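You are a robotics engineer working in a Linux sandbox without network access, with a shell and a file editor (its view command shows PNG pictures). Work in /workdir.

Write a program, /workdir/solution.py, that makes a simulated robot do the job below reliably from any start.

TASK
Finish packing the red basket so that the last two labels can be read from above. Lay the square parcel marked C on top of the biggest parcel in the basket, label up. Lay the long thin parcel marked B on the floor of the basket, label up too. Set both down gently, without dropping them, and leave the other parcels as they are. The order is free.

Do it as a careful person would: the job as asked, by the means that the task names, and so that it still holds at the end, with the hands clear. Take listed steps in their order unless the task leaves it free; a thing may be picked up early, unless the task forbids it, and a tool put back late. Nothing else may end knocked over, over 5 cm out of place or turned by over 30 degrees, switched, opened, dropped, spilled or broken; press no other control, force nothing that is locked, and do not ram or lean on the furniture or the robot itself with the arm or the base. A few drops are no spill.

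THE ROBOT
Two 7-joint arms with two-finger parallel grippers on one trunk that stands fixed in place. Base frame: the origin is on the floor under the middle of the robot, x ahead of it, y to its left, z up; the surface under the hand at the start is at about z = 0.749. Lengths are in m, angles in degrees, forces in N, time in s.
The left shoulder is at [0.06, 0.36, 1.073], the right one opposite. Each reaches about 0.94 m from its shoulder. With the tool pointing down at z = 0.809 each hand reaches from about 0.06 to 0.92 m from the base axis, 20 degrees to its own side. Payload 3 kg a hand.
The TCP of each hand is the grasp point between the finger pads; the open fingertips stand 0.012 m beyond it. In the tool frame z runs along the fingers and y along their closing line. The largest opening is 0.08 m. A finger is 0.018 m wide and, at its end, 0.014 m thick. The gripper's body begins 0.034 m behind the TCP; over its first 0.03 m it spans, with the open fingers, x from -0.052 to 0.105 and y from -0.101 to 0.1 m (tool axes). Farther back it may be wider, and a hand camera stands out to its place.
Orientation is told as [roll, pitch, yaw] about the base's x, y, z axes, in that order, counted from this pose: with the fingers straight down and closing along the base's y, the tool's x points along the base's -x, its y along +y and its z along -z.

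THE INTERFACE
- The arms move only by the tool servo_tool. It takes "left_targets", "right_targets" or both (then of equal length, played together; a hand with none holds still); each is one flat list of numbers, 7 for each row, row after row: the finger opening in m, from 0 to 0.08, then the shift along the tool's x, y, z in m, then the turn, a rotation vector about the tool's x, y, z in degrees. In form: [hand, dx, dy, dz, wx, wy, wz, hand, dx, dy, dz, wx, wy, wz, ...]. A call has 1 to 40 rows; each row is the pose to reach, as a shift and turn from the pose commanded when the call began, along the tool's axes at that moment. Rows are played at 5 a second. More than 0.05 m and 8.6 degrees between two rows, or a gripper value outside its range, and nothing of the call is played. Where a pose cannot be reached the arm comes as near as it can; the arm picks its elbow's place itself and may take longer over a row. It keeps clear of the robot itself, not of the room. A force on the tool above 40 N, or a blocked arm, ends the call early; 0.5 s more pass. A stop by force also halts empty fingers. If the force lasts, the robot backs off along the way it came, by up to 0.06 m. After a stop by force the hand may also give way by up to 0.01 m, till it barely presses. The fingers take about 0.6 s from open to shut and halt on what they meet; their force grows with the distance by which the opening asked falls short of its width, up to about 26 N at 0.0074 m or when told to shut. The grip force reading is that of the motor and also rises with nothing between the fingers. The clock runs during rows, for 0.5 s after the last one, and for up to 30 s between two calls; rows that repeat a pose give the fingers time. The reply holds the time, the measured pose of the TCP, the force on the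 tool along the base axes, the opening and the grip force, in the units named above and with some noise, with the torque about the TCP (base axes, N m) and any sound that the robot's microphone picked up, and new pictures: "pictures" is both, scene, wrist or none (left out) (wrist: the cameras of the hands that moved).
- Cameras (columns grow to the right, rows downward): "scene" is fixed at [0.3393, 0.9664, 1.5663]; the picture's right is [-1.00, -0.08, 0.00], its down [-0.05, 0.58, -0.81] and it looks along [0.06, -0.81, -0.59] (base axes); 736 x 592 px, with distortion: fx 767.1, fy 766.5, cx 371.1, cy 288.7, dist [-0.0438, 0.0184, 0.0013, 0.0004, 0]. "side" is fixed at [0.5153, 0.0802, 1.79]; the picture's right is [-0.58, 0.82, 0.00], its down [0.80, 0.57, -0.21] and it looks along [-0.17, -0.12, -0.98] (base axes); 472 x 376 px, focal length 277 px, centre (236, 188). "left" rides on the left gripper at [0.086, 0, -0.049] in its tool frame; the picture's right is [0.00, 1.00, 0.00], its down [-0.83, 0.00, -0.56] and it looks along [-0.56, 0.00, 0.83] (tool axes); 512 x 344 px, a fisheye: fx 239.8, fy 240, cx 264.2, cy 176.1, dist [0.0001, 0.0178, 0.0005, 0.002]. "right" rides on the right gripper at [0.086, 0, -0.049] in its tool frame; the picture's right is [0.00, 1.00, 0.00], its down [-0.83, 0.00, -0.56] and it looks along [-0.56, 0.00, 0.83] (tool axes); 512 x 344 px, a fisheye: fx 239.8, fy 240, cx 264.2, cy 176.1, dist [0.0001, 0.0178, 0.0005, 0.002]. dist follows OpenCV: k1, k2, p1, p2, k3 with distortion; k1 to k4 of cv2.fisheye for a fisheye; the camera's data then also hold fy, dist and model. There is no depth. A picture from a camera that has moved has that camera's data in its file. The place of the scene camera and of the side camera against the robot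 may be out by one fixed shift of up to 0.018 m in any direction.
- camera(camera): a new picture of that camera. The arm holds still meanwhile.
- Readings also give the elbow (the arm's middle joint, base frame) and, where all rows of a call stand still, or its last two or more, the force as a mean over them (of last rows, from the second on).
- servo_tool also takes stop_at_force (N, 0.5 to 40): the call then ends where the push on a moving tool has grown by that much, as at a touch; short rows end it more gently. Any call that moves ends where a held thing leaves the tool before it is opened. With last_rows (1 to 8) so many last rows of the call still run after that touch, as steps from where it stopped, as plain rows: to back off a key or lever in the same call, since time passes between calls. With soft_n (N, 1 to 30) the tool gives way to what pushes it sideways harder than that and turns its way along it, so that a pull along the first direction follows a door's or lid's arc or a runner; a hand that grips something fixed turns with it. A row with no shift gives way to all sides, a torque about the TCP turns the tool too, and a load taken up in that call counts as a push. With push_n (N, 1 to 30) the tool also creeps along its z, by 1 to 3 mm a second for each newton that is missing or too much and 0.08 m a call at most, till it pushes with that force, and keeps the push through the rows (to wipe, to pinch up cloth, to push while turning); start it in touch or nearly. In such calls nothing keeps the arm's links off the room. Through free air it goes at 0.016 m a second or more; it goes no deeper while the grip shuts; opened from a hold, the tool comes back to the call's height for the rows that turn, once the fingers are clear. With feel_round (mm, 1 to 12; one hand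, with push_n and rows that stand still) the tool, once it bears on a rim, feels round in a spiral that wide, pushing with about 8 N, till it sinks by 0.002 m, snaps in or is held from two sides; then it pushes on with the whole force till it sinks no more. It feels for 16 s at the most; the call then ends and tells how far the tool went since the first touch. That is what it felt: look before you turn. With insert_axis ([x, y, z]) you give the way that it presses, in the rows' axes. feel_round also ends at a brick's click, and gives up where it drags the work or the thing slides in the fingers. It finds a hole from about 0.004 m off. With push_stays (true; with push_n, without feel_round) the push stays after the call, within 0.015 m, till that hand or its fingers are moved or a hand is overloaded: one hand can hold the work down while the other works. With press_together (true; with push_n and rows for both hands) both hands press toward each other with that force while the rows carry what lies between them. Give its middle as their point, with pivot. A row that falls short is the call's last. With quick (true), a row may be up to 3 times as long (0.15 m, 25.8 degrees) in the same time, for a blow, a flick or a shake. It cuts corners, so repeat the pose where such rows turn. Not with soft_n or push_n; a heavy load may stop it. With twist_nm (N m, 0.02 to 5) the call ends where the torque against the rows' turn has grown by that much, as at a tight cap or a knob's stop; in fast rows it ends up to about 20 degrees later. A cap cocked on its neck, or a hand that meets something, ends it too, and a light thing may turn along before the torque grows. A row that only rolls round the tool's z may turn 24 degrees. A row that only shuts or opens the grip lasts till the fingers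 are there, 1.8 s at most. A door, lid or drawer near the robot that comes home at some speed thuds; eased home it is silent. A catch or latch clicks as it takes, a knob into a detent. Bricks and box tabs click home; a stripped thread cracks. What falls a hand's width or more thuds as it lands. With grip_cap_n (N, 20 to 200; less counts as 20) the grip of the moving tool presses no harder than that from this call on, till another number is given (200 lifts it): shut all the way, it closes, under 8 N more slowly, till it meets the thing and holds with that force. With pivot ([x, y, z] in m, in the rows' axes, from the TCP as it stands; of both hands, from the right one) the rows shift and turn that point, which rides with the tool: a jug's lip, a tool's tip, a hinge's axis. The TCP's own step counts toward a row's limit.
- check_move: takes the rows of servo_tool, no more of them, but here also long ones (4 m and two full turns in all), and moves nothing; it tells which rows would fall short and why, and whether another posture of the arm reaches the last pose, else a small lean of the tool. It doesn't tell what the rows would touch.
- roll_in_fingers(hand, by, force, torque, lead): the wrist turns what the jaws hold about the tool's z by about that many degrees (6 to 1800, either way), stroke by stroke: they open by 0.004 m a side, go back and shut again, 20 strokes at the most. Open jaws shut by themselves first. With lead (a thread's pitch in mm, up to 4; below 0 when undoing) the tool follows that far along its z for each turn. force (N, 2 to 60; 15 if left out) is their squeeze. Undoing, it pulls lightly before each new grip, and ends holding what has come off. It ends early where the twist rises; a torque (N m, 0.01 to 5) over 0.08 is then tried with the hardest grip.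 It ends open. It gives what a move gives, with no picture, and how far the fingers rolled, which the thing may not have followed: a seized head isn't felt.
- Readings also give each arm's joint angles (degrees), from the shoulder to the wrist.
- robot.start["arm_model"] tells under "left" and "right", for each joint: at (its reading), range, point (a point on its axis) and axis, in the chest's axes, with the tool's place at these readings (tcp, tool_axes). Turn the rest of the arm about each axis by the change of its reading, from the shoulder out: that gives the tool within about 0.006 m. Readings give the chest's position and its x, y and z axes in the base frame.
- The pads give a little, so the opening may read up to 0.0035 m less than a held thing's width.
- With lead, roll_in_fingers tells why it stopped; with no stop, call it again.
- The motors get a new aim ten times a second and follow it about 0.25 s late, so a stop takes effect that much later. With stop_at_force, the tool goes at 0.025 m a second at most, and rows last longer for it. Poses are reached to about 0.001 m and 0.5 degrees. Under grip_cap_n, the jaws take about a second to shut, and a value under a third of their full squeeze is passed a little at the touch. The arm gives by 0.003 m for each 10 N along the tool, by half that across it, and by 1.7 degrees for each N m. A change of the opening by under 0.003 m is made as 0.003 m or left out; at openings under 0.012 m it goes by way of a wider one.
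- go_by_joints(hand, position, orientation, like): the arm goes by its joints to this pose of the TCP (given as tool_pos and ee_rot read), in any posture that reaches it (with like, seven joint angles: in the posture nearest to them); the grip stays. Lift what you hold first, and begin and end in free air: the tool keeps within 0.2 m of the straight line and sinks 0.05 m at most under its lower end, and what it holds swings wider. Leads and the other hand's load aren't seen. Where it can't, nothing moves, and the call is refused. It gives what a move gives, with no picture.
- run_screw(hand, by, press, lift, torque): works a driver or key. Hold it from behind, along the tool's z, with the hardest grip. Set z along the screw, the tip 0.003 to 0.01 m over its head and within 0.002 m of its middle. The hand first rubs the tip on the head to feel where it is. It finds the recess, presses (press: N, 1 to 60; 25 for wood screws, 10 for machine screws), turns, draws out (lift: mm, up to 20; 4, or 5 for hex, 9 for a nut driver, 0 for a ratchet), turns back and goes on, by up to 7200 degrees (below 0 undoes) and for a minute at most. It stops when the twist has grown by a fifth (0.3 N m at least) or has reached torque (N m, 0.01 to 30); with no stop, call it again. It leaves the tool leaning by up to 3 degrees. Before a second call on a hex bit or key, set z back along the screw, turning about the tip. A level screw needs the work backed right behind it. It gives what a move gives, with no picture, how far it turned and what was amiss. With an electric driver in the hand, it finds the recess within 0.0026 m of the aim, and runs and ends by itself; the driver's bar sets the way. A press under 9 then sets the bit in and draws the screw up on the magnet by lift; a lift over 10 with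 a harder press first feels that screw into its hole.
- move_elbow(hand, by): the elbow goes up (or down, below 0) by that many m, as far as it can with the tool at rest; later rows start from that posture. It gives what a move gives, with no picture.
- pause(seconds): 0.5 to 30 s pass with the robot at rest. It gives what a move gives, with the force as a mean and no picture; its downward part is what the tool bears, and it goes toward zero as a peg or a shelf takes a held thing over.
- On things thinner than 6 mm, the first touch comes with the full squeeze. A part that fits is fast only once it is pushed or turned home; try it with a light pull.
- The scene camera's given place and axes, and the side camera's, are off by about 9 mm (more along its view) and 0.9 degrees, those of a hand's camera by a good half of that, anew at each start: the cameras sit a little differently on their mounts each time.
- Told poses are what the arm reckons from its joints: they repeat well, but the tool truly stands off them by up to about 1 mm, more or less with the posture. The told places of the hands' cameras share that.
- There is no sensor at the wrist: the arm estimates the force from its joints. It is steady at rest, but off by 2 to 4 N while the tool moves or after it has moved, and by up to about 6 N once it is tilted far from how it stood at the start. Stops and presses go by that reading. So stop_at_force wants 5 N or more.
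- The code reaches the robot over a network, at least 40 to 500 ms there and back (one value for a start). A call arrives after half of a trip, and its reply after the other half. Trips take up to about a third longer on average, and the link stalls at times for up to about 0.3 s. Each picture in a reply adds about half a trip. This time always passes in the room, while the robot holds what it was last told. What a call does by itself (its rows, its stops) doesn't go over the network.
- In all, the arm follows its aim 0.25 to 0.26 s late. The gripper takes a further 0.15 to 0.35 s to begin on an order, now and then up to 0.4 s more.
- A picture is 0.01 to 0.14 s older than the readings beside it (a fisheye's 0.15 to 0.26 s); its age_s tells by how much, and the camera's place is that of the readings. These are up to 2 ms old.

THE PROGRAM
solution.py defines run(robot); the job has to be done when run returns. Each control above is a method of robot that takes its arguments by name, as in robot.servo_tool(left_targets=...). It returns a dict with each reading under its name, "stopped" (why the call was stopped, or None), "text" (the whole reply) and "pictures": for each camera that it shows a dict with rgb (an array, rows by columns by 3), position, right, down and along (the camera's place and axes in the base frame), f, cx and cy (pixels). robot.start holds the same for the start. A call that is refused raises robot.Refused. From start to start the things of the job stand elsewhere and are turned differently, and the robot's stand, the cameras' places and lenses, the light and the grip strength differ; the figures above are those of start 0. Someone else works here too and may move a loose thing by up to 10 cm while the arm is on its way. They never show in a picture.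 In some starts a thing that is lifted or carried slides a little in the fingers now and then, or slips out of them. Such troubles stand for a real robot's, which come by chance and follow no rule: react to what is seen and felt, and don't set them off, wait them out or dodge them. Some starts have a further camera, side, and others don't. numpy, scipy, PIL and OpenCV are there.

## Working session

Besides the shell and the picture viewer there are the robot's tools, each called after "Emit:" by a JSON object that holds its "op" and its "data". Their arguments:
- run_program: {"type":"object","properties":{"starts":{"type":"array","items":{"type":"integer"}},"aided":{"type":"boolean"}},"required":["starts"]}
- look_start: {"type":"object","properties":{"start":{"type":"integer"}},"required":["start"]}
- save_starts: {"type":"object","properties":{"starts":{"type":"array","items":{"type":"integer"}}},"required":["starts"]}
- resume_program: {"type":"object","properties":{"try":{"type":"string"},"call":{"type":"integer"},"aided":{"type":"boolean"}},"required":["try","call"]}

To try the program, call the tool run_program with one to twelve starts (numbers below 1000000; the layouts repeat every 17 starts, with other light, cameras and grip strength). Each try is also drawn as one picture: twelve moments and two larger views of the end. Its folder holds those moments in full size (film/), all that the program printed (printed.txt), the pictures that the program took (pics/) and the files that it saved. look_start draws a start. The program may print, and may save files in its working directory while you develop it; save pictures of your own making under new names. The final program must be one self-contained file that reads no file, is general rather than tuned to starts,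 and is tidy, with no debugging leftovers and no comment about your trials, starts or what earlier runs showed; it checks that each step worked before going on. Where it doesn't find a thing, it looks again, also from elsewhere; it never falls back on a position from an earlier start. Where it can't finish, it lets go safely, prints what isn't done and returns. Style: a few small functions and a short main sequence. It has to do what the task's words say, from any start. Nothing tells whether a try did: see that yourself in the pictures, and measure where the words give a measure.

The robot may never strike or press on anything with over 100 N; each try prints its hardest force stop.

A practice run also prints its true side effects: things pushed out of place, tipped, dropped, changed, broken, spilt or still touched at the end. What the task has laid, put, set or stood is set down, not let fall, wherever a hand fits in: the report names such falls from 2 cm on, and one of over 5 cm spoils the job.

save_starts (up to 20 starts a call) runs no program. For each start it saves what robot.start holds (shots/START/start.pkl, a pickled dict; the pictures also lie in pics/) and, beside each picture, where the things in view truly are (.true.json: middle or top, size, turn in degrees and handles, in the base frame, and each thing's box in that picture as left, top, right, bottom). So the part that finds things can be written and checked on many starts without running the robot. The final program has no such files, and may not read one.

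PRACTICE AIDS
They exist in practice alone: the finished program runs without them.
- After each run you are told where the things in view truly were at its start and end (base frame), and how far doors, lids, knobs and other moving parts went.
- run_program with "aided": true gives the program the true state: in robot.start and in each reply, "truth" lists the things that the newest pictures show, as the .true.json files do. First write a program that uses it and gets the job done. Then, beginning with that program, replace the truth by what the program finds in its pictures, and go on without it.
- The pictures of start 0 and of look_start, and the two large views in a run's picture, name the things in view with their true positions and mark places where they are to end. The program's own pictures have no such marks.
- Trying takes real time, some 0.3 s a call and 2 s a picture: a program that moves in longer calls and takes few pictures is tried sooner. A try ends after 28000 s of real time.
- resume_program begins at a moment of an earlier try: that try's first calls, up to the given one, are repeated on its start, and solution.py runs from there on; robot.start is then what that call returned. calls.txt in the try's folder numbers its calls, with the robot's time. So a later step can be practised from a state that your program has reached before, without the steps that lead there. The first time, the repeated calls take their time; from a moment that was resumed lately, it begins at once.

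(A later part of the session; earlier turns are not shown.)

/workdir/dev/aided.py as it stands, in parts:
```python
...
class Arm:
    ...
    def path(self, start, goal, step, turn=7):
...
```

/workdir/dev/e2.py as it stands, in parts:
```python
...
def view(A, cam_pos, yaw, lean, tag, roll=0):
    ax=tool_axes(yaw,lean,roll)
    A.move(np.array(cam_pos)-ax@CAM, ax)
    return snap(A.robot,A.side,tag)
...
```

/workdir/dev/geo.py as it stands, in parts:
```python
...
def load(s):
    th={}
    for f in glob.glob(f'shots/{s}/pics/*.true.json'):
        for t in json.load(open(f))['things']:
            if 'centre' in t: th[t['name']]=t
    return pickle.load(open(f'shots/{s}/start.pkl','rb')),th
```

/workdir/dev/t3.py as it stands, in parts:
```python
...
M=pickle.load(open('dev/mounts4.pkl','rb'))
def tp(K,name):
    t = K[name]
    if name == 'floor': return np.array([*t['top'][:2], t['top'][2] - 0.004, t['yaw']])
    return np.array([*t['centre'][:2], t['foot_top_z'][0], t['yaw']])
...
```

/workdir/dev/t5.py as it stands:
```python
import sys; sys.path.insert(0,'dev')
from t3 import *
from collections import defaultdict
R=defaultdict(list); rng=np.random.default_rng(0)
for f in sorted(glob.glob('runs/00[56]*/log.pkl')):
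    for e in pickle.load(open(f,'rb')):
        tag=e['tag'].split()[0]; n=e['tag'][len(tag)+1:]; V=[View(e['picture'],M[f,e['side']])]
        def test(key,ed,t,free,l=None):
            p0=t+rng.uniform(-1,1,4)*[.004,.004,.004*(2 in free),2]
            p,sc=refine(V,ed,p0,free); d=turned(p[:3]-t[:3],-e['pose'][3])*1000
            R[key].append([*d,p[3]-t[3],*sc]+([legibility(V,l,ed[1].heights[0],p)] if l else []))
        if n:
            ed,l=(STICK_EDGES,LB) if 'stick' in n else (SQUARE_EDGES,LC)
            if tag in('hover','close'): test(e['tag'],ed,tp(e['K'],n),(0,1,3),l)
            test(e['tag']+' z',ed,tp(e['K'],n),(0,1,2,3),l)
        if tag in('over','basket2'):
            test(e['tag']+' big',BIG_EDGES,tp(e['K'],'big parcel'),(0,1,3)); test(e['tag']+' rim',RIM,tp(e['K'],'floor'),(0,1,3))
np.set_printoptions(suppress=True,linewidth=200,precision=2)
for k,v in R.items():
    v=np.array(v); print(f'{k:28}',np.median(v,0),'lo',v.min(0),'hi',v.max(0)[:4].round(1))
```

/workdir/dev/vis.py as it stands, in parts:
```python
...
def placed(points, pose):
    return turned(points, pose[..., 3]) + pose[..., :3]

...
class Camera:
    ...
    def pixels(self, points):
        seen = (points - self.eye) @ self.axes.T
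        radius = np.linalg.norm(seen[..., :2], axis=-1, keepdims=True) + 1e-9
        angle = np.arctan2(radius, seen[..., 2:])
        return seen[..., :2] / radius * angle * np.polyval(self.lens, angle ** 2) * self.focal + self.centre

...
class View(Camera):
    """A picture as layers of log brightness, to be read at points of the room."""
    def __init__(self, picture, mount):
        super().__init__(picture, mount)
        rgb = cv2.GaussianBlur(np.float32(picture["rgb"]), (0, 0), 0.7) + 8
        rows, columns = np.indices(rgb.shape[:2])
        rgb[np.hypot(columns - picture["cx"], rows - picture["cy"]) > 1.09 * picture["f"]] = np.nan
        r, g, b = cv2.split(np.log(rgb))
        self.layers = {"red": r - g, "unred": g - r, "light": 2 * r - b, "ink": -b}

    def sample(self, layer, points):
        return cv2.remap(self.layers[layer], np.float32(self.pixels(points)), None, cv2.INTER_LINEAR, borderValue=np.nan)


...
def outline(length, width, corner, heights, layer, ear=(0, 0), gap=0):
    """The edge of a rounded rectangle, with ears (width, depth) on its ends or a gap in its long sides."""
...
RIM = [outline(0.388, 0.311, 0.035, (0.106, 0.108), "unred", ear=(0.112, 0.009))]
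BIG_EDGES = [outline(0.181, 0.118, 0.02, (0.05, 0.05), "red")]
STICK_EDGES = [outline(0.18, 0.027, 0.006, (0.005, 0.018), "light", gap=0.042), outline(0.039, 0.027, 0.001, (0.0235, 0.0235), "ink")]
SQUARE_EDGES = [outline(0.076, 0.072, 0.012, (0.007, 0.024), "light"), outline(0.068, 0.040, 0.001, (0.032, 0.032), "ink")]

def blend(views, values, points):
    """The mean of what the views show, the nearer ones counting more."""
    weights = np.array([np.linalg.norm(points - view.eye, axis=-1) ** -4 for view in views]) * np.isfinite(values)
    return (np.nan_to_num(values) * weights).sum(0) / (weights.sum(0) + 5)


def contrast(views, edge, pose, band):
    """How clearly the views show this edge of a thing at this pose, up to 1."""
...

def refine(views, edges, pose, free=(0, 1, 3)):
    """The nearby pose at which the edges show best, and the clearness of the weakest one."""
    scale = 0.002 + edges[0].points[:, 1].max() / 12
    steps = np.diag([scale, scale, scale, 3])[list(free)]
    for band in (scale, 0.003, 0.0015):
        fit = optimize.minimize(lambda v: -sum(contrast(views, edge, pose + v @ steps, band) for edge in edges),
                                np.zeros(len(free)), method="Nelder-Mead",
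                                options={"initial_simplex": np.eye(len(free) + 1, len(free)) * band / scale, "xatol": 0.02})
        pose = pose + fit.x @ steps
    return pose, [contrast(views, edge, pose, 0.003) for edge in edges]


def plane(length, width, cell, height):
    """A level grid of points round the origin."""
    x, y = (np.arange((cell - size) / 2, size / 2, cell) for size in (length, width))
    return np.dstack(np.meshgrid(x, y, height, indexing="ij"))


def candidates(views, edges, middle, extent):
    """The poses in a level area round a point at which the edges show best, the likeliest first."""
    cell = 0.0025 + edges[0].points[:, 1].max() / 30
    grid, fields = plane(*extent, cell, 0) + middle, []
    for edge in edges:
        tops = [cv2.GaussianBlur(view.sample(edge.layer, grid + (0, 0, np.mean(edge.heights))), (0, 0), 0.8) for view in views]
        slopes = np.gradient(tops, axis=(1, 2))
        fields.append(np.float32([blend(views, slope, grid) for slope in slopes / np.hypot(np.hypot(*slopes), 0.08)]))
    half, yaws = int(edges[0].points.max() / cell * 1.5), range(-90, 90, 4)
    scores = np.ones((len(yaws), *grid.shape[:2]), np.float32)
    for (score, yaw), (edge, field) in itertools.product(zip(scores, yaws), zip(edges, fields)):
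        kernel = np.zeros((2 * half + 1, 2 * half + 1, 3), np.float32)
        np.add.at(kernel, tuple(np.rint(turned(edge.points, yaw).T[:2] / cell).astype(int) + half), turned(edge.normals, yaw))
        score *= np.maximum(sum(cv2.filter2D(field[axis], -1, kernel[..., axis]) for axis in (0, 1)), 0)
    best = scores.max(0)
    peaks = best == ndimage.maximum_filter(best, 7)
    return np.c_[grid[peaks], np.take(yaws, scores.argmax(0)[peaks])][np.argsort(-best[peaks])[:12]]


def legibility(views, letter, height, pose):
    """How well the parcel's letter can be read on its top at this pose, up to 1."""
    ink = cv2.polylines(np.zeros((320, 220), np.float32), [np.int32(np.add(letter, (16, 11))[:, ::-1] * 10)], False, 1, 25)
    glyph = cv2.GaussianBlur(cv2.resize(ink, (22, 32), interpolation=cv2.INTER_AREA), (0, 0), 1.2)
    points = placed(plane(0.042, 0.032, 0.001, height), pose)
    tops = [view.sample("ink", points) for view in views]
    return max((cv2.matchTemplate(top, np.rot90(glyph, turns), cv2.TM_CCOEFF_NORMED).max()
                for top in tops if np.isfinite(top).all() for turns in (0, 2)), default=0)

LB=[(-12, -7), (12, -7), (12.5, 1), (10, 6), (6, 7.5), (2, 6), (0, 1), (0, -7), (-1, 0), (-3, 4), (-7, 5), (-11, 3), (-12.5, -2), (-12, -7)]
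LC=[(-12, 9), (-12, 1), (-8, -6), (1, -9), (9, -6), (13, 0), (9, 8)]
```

View /tmp/m.png

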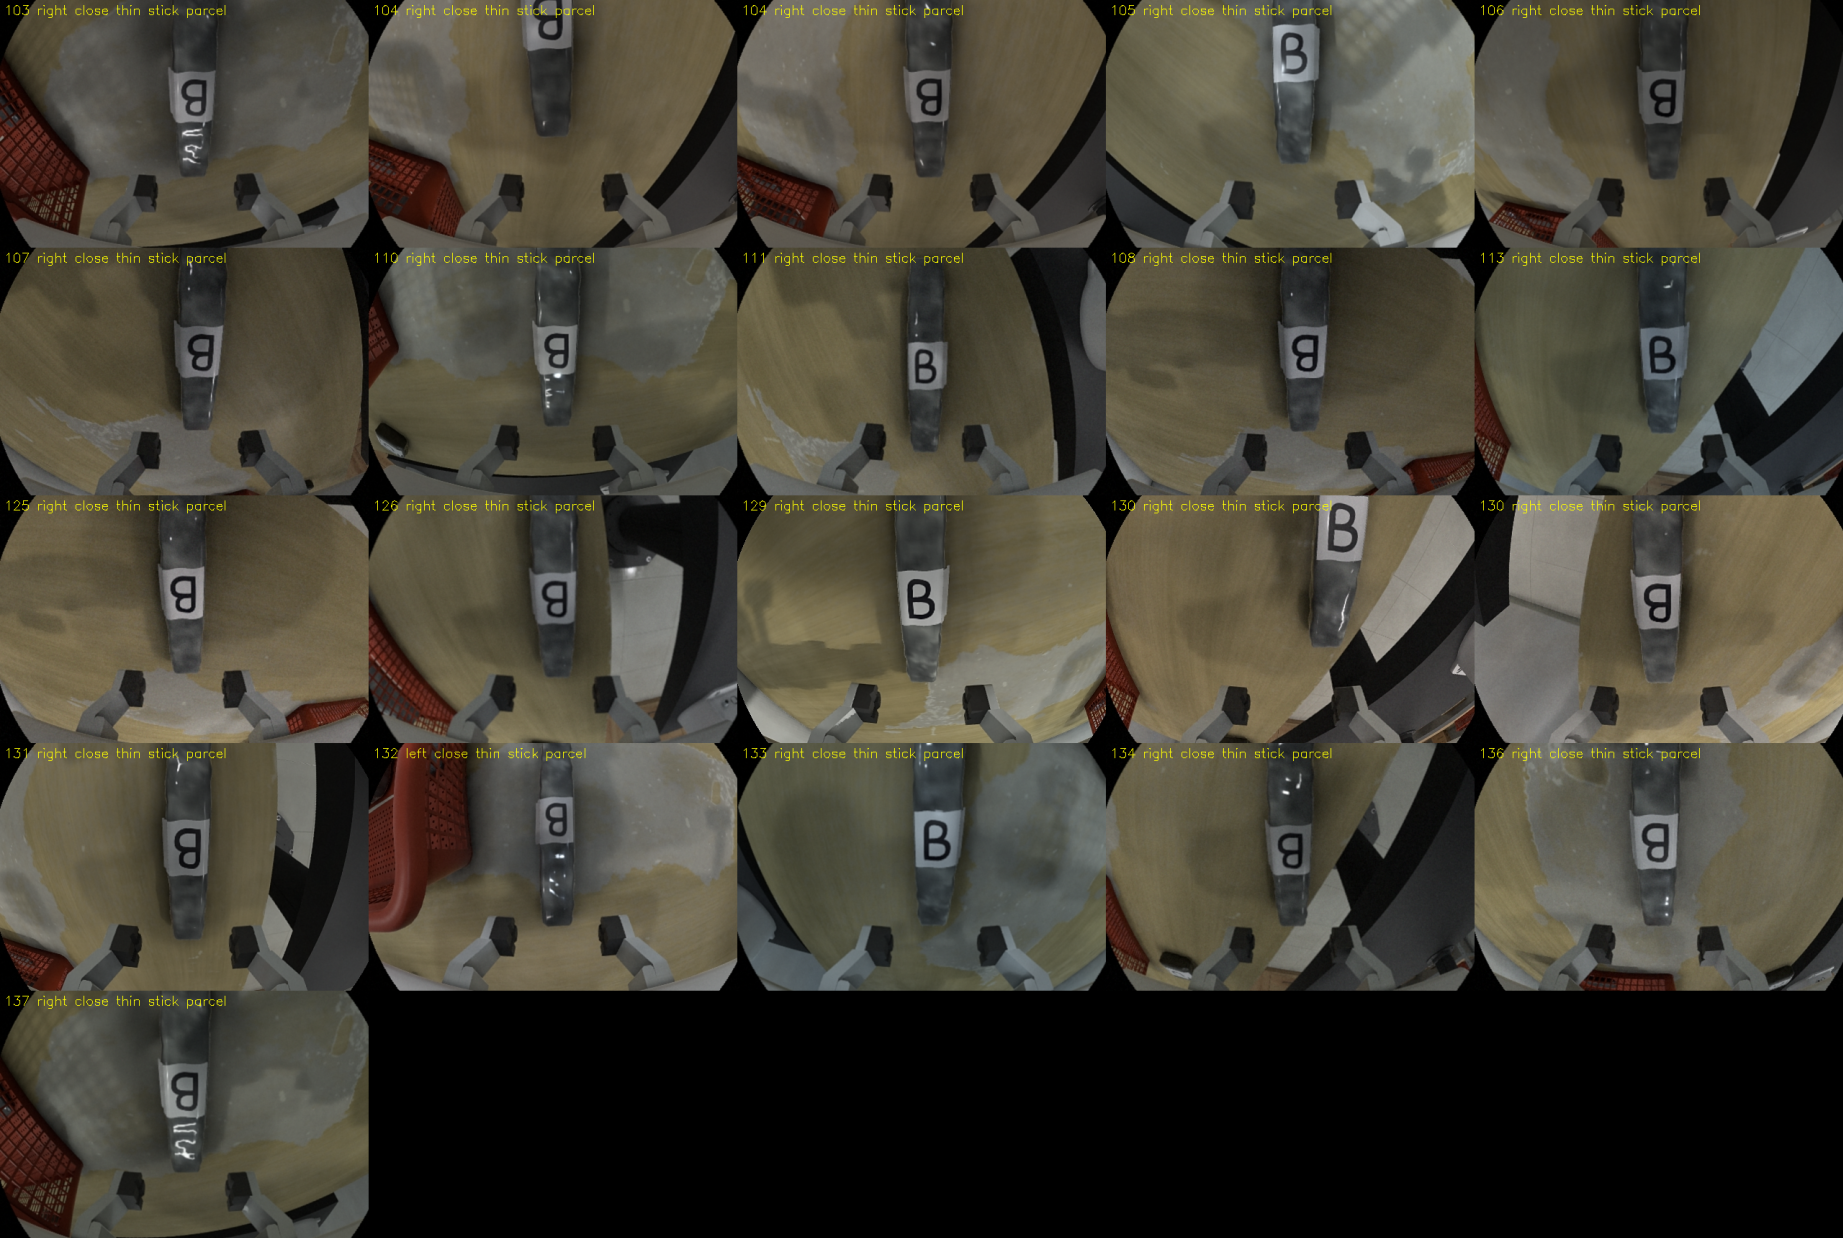

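```bash
cd /workdir && python - <<'E'
s=open('dev/vis.py').read()
i=s.index('RIM = ['); j=s.index('def blend')
s=s[:i]+'''def glyph(strokes):
    """A letter drawn at one cell per mm from the line of its strokes (mm, down and right)."""
    ink = cv2.polylines(np.zeros((320, 220), np.float32), [np.int32(np.add(strokes, (16, 11))[:, ::-1] * 10)], False, 1, 25)
    return cv2.GaussianBlur(cv2.resize(ink, (22, 32), interpolation=cv2.INTER_AREA), (0, 0), 1.2)

Thing = namedtuple("Thing", "name size edges letter holds opening", defaults=(None,) * 3)
BASKET = Thing("the basket", (0.396, 0.314, 0.12), [outline(0.388, 0.311, 0.035, (0.106, 0.108), "unred", ear=(0.112, 0.009))])
BIG = Thing("the biggest parcel", (0.19, 0.126, 0.064), [outline(0.181, 0.118, 0.02, (0.045, 0.05), "red")])
STICK = Thing("parcel B", (0.183, 0.029, 0.024),
              [outline(0.18, 0.026, 0.006, (0.005, 0.018), "light", gap=0.042), outline(0.039, 0.028, 0.001, (0.024, 0.024), "ink")],
              glyph([(-12, -7), (12, -7), (12.5, 1), (10, 6), (6, 7.5), (2, 6), (0, 1), (0, -7), (-1, 0), (-3, 4), (-7, 5), (-11, 3), (-12.5, -2), (-12, -7)]))
SQUARE = Thing("parcel C", (0.077, 0.073, 0.032),
              [outline(0.076, 0.072, 0.012, (0.007, 0.024), "light"), outline(0.068, 0.040, 0.001, (0.032, 0.032), "ink")],
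              glyph([(-12, 9), (-12, 1), (-8, -6), (1, -9), (9, -6), (13, 0), (9, 8)]))

'''+s[j:]
i=s.index('def refine'); j=s.index('def plane')
s=s[:i]+'''def refine(views, thing, pose, free=(0, 1, 3)):
    """The nearby pose at which a thing's edges and letter show best."""
    scale = 0.002 + thing.size[1] / 25
    steps = np.diag([scale, scale, scale, 3])[list(free)]

    def misfit(change, band):
        moved = pose + change @ steps
        edges = sum(contrast(views, edge, moved, band) for edge in thing.edges)
        return -edges - (0 if thing.letter is None else legibility(views, thing, moved, int(band > 0.002) * 2))

    for band in (scale, 0.003, 0.001):
        simplex = np.eye(len(free) + 1, len(free), -1) * band / scale
        pose = pose + optimize.minimize(misfit, simplex[0], band, "Nelder-Mead", options={"initial_simplex": simplex, "xatol": 0.02}).x @ steps
    return pose, [contrast(views, edge, pose, 0.003) for edge in thing.edges] + ([legibility(views, thing, pose, 5)] if thing.letter is not None else [])


'''+s[j:]
i=s.index('def legibility')
s=s[:i]+'''def legibility(views, parcel, pose, slack):
    """How well a parcel's letter can be read on its top, up to 1, within slack mm of this pose."""
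    points = placed(plane(*np.add(parcel.letter.shape, 2 * slack) / 1000, 0.001, parcel.size[2]), pose)
    tops = [view.sample("ink", points) for view in views]
    return max((cv2.matchTemplate(top, np.rot90(parcel.letter, turns), cv2.TM_CCOEFF_NORMED).max()
                for top in tops if np.isfinite(top).all() for turns in (0, 2)), default=0)
'''
open('dev/vis.py','w').write(s)
t=open('dev/t5.py').read()
t=t.replace("+([legibility(V,l,ed[1].heights[0],p)] if l else [])","").replace("(STICK_EDGES,LB)","(STICK,0)").replace("(SQUARE_EDGES,LC)","(SQUARE,0)").replace("BIG_EDGES","BIG").replace("RIM","BASKET")
t=t.replace("        if n:\n","        if n and not (tag=='close' and abs(np.linalg.norm(tp(e['K'],n)[:2]-e['pose'][:2])-(0.035 if 'stick' in n else 0))>.005 and e['pose'][4]<25 and '105' not in f):\n")
open('dev/t5.py','w').write(t)
E
time python dev/t5.py
```

```text
basket2 big                  [-0.75 -0.73  0.    0.22  0.7 ] lo [-3.26 -1.93  0.   -0.46  0.66] hi [1.5 1.3 0.  0.9]
basket2 rim                  [ 0.48  0.23  0.   -0.17  0.63] lo [-3.16 -2.47  0.   -0.81  0.49] hi [2.3 3.1 0.  0.7]
hover thin stick parcel      [ 0.38  0.55  0.   -0.31  0.42  0.91  0.93] lo [-1.06 -0.5   0.   -4.07  0.04  0.84  0.84] hi [1.3 1.5 0.  4.8]
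hover thin stick parcel z    [-0.    0.4   1.43 -0.09  0.43  0.91  0.93] lo [-1.66 -0.48 -2.1  -0.92  0.01  0.84  0.84] hi [1.6 1.5 4.1 4.7]
close thin stick parcel      [ 0.31  0.27  0.   -0.02  0.4   0.95  0.9 ] lo [-1.23 -0.55  0.   -1.56  0.06  0.88  0.8 ] hi [1.6 1.4 0.  3.2]
close thin stick parcel z    [0.32 0.28 0.36 0.04 0.39 0.95 0.9 ] lo [-1.24 -0.41 -3.16 -1.61  0.04  0.88  0.81] hi [2.4 1.5 3.6 3.8]
held thin stick parcel z     [ 1.55  0.35 -1.16  0.32  0.14  0.93  0.89] lo [-1.08 -0.89 -4.85 -2.13 -0.03  0.52  0.  ] hi [16.4  1.   0.7  3. ]
lifted thin stick parcel z   [ 1.97  0.24 -1.15  1.27  0.16  0.71  0.89] lo [-0.8  -1.02 -2.92 -4.1  -0.11  0.54  0.  ] hi [16.   1.9  2.4  4.2]
over thin stick parcel z     [ 2.13  0.31 -0.78  3.37 -0.04  0.86  0.88] lo [-0.5  -0.49 -2.73 -4.22 -0.14  0.73  0.  ] hi [3.9 1.5 1.6 5.5]
over thin stick parcel big   [ 1.65 -5.46  0.   -0.82  0.32] lo [ -1.49 -10.16   0.    -2.58   0.27] hi [ 3.6 14.8  0.   0.6]
over thin stick parcel rim   [ 1.11 -2.28  0.   -0.2   0.24] lo [ -9.93 -10.18   0.    -1.24   0.21] hi [9.2 2.3 0.  2.1]
low thin stick parcel z      [ 1.2   0.01 -0.45  1.48  0.07  0.93  0.88] lo [-0.89 -0.36 -2.82 -1.84 -0.07  0.45  0.  ] hi [14.7  1.8  1.5  5.4]
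left thin stick parcel z     [ 0.79  0.08 -0.41  1.41  0.36  0.89  0.87] lo [-6.61 -1.02 -3.87 -0.06  0.22  0.62  0.48] hi [ 3.3  1.  10.7  3.2]
done thin stick parcel z     [-0.46  0.17  3.7   0.05  0.56  0.95  0.91] lo [-1.87 -1.32  0.59 -0.68  0.19  0.92  0.9 ] hi [1.7 1.  7.  1.2]
done2 thin stick parcel z    [-0.57  0.02  5.78  0.16  0.6   0.93  0.93] lo [-2.46 -1.3   2.36 -3.69  0.35  0.9   0.89] hi [0.9 1.1 9.1 0.6]
hover square parcel          [ 0.67 -0.06  0.    0.06  0.75  0.91  0.92] lo [-1.99 -1.66  0.   -0.82  0.33  0.84  0.8 ] hi [2.1 0.8 0.  1.2]
hover square parcel z        [ 0.04 -0.12  0.97  0.07  0.75  0.91  0.92] lo [-2.96 -1.75 -3.26 -1.02  0.31  0.84  0.78] hi [3.  0.9 4.3 1.2]
close square parcel          [1.15 0.24 0.   0.03 0.74 0.85 0.91] lo [-0.96 -0.44  0.   -1.25  0.4   0.71  0.87] hi [2.  0.8 0.  1.2]
close square parcel z        [-0.08  0.23  1.4  -0.27  0.76  0.81  0.89] lo [-3.45 -0.5  -1.27 -1.31  0.41  0.68  0.87] hi [2.9 0.8 3.8 0.5]
held square parcel z         [-1.58  0.95  0.54  0.74  0.37  0.41  0.64] lo [-9.29 -0.45 -5.58 -2.25  0.16  0.23  0.  ] hi [4.3 4.6 4.4 7.2]
lifted square parcel z       [0.33 0.29 0.93 0.62 0.5  0.37 0.72] lo [-1.94 -5.65 -8.13 -1.33  0.21  0.02  0.  ] hi [9.6 1.6 3.2 3.5]
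over square parcel z         [ 0.53  0.53  1.19 -0.12  0.4   0.35  0.67] lo [-3.98 -2.59 -5.3  -2.21  0.15  0.03  0.  ] hi [7.9 1.2 3.7 4.7]
over square parcel big       [2.84 0.64 0.   0.34 0.51] lo [ -8.2  -11.61   0.    -0.38   0.27] hi [6.1 2.4 0.  0.9]
over square parcel rim       [ 0.45  1.31  0.   -0.04  0.22] lo [-24.94  -5.22   0.    -2.89   0.09] hi [9.3 5.6 0.  7.7]
low square parcel z          [-2.4   0.63  1.91  0.12  0.15  0.39  0.66] lo [-21.61  -1.99  -6.01  -2.02  -0.     0.05   0.  ] hi [7.1 6.  9.4 8. ]
left square parcel z         [-1.72  0.53  2.82  0.28  0.42  0.75  0.83] lo [-4.87 -0.43 -2.72 -1.11  0.18  0.41  0.75] hi [1.8 1.8 4.8 1.8]
done square parcel z         [ 0.92  0.31 -0.18  0.06  0.06  0.86  0.91] lo [-4.36 -0.64 -3.96 -0.63 -0.11  0.8   0.83] hi [4.4 1.4 6.1 0.8]
done2 square parcel z        [0.75 0.43 0.55 0.19 0.08 0.87 0.91] lo [-5.67 -0.53 -4.01 -0.89 -0.08  0.78  0.79] hi [4.3 1.7 7.2 1.1]
real	1m45.298s
user	1m45.336s
sys	0m0.136s
```

```bash
cd /workdir && cat > dev/t6.py <<'E'
import sys; sys.path.insert(0,'dev')
from t3 import *
rows=[]
for f in sorted(glob.glob('runs/00[56]*/log.pkl')):
    for e in pickle.load(open(f,'rb')):
        if e['tag']=='hover thin stick parcel':
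            v=View(e['picture'],M[f,e['side']]); t=tp(e['K'],'thin stick parcel'); pts=placed(plane(.23,.08,.0005,.018),t)
            rgb=cv2.remap(e['picture']['rgb'],np.float32(v.pixels(pts)),None,cv2.INTER_LINEAR).transpose(1,0,2)[...,::-1]
            l=v.sample('light',pts).T; l=np.nan_to_num((l-np.nanmean(l))*150+128)
            w=np.log(rgb[...,2]+8.)-np.log(rgb[...,0]+8.); w=(w-w.mean())*500+128
            rows.append((contrast([v],STICK.edges[0],t,.002),f,np.hstack([rgb*1.5,np.dstack([l]*3),np.dstack([w]*3)])))
rows.sort(key=lambda r:r[0]); print([(round(r[0],2),r[1][14:17]) for r in rows])
cv2.imwrite('/tmp/m.png',np.clip(np.vstack([r[2] for r in rows[:5]]),0,255).astype(np.uint8))
E
python dev/t6.py
```

```text
[(np.float64(-0.1), '105'), (np.float64(-0.02), '137'), (np.float64(0.05), '103'), (np.float64(0.08), '136'), (np.float64(0.21), '110'), (np.float64(0.23), '107'), (np.float64(0.25), '106'), (np.float64(0.25), '125'), (np.float64(0.26), '134'), (np.float64(0.28), '133'), (np.float64(0.28), '126'), (np.float64(0.29), '108'), (np.float64(0.3), '131'), (np.float64(0.32), '132'), (np.float64(0.33), '130'), (np.float64(0.34), '129'), (np.float64(0.35), '111'), (np.float64(0.35), '113'), (np.float64(0.36), '104'), (np.float64(0.4), '130'), (np.float64(0.41), '104')]
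```

View /tmp/m.png

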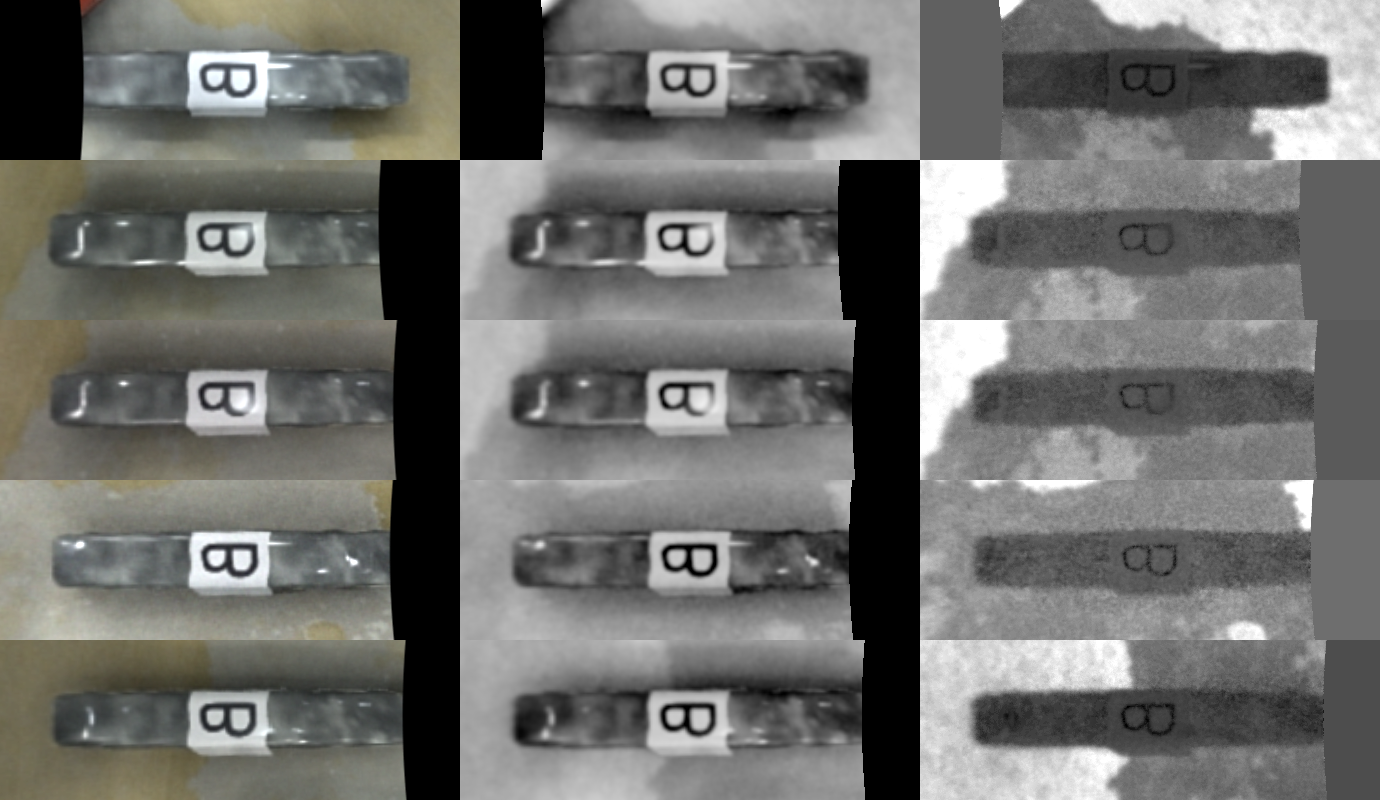

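```bash
cd /workdir && python - <<'E'
s=open('dev/vis.py').read()
s=s.replace('outline(0.18, 0.026, 0.006, (0.005, 0.018), "light", gap=0.042)','outline(0.181, 0.028, 0.006, (0.005, 0.018), "warm")').replace('"ink": -b}','"ink": -b, "warm": 3 * (r - b)}')
s=s.replace("def candidates(views, edges,","def candidates(views, thing,").replace("    cell = 0.0025 + edges[0].points[:, 1].max() / 30","    cell, edges = 0.0025 + thing.size[1] / 60, thing.edges")
open('dev/vis.py','w').write(s)
t=open('dev/t3.py').read()
t=t.replace("RIM","BASKET").replace("STICK_EDGES","STICK").replace("SQUARE_EDGES","SQUARE").replace("legibility(V,l,ed[1].heights[0],p)","legibility(V,ed,p,5)")
open('dev/t3.py','w').write(t)
E
export OMP_NUM_THREADS=1; python dev/t3.py | cut -c1-31,89- > /tmp/o3 & python dev/t5.py | grep stick; wait; cat /tmp/o3
```

```text
hover thin stick parcel      [ 0.32  0.34  0.   -0.09  0.8   0.91  0.93] lo [-1.06 -0.64  0.   -0.66  0.5   0.84  0.83] hi [1.3 1.3 0.  0.6]
hover thin stick parcel z    [ 0.63  0.35 -1.78 -0.11  0.8   0.9   0.94] lo [-0.99 -0.65 -4.35 -0.6   0.5   0.84  0.84] hi [1.7 1.3 1.4 0.6]
close thin stick parcel      [ 0.35  0.43  0.   -0.19  0.76  0.95  0.91] lo [-1.19 -0.55  0.   -0.48  0.48  0.88  0.81] hi [1.7 1.3 0.  0.7]
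close thin stick parcel z    [ 0.9   0.57 -1.52 -0.21  0.75  0.94  0.91] lo [-1.16 -0.54 -3.06 -0.59  0.48  0.86  0.81] hi [3.2 1.2 1.  0.7]
held thin stick parcel z     [ 0.8   0.5  -0.36  0.08  0.57  0.93  0.9 ] lo [-1.06 -0.67 -2.48 -0.55  0.29  0.68  0.  ] hi [2.9 1.6 2.  1. ]
lifted thin stick parcel z   [ 1.14  0.4  -0.99 -0.29  0.54  0.7   0.89] lo [-1.4  -0.51 -2.34 -1.18  0.38  0.52  0.  ] hi [15.6  1.   1.9  1. ]
over thin stick parcel z     [ 1.22  0.34 -0.61 -0.22  0.4   0.87  0.91] lo [-0.85 -0.59 -2.32 -1.39  0.32  0.73  0.  ] hi [2.9 1.3 1.2 1.5]
over thin stick parcel big   [ 1.65 -5.46  0.   -0.82  0.32] lo [ -1.49 -10.16   0.    -2.58   0.27] hi [ 3.6 14.8  0.   0.6]
over thin stick parcel rim   [ 1.11 -2.28  0.   -0.2   0.24] lo [ -9.93 -10.18   0.    -1.24   0.21] hi [9.2 2.3 0.  2.1]
low thin stick parcel z      [ 1.01  0.5  -0.04  0.07  0.55  0.92  0.9 ] lo [-9.25 -0.34 -2.39 -0.26  0.42  0.66  0.  ] hi [2.6 1.4 1.9 1.3]
left thin stick parcel z     [ 0.91  0.3  -0.79  0.21  0.79  0.89  0.89] lo [-7.91 -0.88 -2.8  -0.48  0.59  0.63  0.51] hi [2.4 1.9 7.5 0.8]
done thin stick parcel z     [ 0.85  0.19 -2.68  0.22  0.85  0.95  0.95] lo [-0.87 -1.38 -5.96 -0.44  0.78  0.9   0.92] hi [2.  1.2 1.2 1. ]
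done2 thin stick parcel z    [ 0.43  0.21 -1.09  0.17  0.87  0.92  0.95] lo [-1.07 -1.19 -3.9  -0.37  0.83  0.89  0.93] hi [1.5 1.3 3.1 0.7]
103  0.2  -0.8 -0.5  -0.2 0.53  || -0.7   0.1 -0.7   0.4 0.39/0.63/0.94 #0 0.93 0.32 ||  0.5   0.3 -0.7   0.2 0.56/0.90/0.95 #0 0.94 0.44 4
104  0.3  -0.9 -0.2   0.3 0.61  ||  0.5   0.8  0.4   0.5 0.79/0.84/0.96 #0 0.94 0.38 ||  0.4  -0.2  0.4  -0.3 0.64/0.86/0.94 #0 0.94 0.46 4
105 -1.0  -1.3  0.6  -0.0 0.59  || -1.2  -0.9  0.9   0.8 0.39/0.64/0.95 #0 0.94 0.41 ||  1.2   0.3  0.9   0.9 0.54/0.80/0.92 #0 0.91 0.53 5
106 -0.2  -1.0 -0.6  -0.2 0.57  ||  0.3   1.3 -2.4  -0.2 0.80/0.74/0.95 #0 0.94 0.40 ||  0.9   0.1 -2.4   0.2 0.53/0.85/0.92 #0 0.89 0.48 4
107 -0.1  -1.1 -0.8   0.0 0.59  || -1.0   0.3  0.5  -0.2 0.79/0.78/0.94 #0 0.92 0.35 ||  0.7  -0.6  0.5  -0.0 0.68/0.88/0.94 #0 0.92 0.46 5
110  0.4  -0.7 -0.4  -0.4 0.64  ||  0.2   0.7 -0.5   0.5 0.46/0.73/0.96 #0 0.95 0.50 ||  0.9   1.0 -0.5  -0.6 0.61/0.89/0.92 #0 0.93 0.60 5
111  0.8  -0.9 -1.1  -0.5 0.60  || -0.9   1.7  1.3  -0.4 0.77/0.73/0.94 #0 0.91 0.41 ||  0.6  -1.0  1.3  -0.1 0.69/0.86/0.93 #0 0.93 0.56 5
108  0.7  -0.5 -3.0  -0.3 0.56  || -0.1  -0.0 -0.2   0.8 0.73/0.75/0.91 #0 0.89 0.38 || -1.9  -1.4 -0.2   0.9 0.57/0.84/0.93 #0 0.94 0.56 5
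113 -0.4  -0.4  0.5   0.4 0.58  || -0.9   0.1  0.1   0.2 0.82/0.81/0.95 #0 0.95 0.37 ||  0.5   0.0  0.1  -0.2 0.63/0.86/0.95 #0 0.94 0.46 5
125  0.5  -0.5  0.5  -0.4 0.56  || -0.6   0.6 -0.3   0.6 0.72/0.80/0.92 #0 0.92 0.34 || -0.0  -0.6 -0.3   0.1 0.51/0.88/0.95 #0 0.93 0.54 5
126 -0.8  -1.3 -0.9   0.3 0.54  || -0.4   0.2  0.5   0.6 0.84/0.83/0.93 #0 0.95 0.41 || -0.9   0.7  0.5  -0.7 0.68/0.87/0.93 #0 0.92 0.56 5
129 -0.3  -1.2 -1.2  -0.4 0.62  ||  0.0  -0.5 -0.2  -0.4 0.75/0.73/0.96 #0 0.94 0.45 ||  0.1  -0.9 -0.2  -0.3 0.63/0.82/0.93 #0 0.93 0.56 5
130 -0.9  -0.7 -3.1  -0.6 0.51  ||  0.5  -1.1 -2.3   0.3 0.78/0.83/0.95 #0 0.92 0.42 ||  0.7   1.5 -2.3  -0.8 0.61/0.89/0.96 #0 0.95 0.46 5
131  1.0  -0.2 -1.2   0.1 0.58  || -0.5   0.0 -0.3   0.1 0.83/0.83/0.96 #0 0.95 0.42 || -0.2  -0.7 -0.3  -0.4 0.57/0.87/0.95 #0 0.93 0.58 5
132  0.5  -0.9 -0.3  -0.4 0.60  || -0.9   1.2 -0.2   1.2 0.30/0.55/0.97 #5 0.95 0.35 || -0.2   0.0 -0.2   0.0 0.62/0.90/0.92 #0 0.93 0.54 5
133  0.0  -0.2 -0.6   0.2 0.55  ||  0.2   1.1 -0.3  -0.1 0.83/0.87/0.95 #0 0.93 0.37 ||  0.1   1.3 -0.3   0.5 0.63/0.87/0.94 #0 0.92 0.42 5
134  0.5  -0.7  0.3  -0.2 0.54  || -0.4   0.7 -1.5  -0.3 0.76/0.74/0.95 #0 0.95 0.34 || -0.5  -0.3 -1.5  -0.4 0.66/0.89/0.94 #0 0.94 0.61 5
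136  0.5   1.0 -2.9  -0.2 0.60  ||  0.4  -0.4 -0.1   0.2 0.39/0.70/0.95 #0 0.92 0.36 || -1.8   0.5 -0.1  -0.2 0.49/0.83/0.93 #0 0.93 0.59 5
137 -0.7  -0.7 -0.6  -0.1 0.60  ||  0.6   1.2 -0.0   0.0 0.38/0.67/0.96 #0 0.95 0.46 ||  0.0   0.4 -0.0   0.6 0.62/0.87/0.94 #0 0.93 0.54 5
110  0.6  -0.5 -1.5  -0.4 0.59  ||  0.6   0.2 -0.6   0.3 0.48/0.73/0.96 #0 0.97 0.47 ||  0.7   0.2 -0.6  -0.6 0.62/0.86/0.93 #0 0.92 0.56 7
113 -0.0  -1.3 -0.7   0.3 0.52  || -0.8   0.6  0.0   0.2 0.78/0.79/0.96 #0 0.95 0.35 ||  1.0   0.6  0.0  -0.9 0.61/0.88/0.94 #0 0.95 0.49 7
129  0.0  -1.0 -1.5  -0.4 0.59  || -0.1   0.3 -0.3  -0.1 0.80/0.79/0.96 #0 0.95 0.48 ||  1.3   0.1 -0.3   0.2 0.52/0.79/0.93 #0 0.93 0.53 7
136  0.9   0.1 -0.4  -0.4 0.54  ||  0.4   0.4 -1.2  -0.1 0.44/0.83/0.96 #0 0.95 0.51 || -1.1   0.2 -1.2   0.1 0.46/0.88/0.95 #0 0.94 0.52 7
5/l -0.3  -0.9 -1.5   0.0 0.49  || -0.6  -0.3 -0.4  -0.2 0.84/0.86/0.96 #0 0.92 0.48 ||  0.1  -1.0 -0.4  -0.0 0.63/0.88/0.94 #0 0.94 0.54 7
6/l  0.4  -0.8 -0.8  -0.5 0.54  || -0.2  -0.6 -0.8   0.4 0.79/0.87/0.96 #0 0.94 0.44 ||  0.4   0.3 -0.8  -0.1 0.50/0.89/0.94 #0 0.93 0.52 7
```

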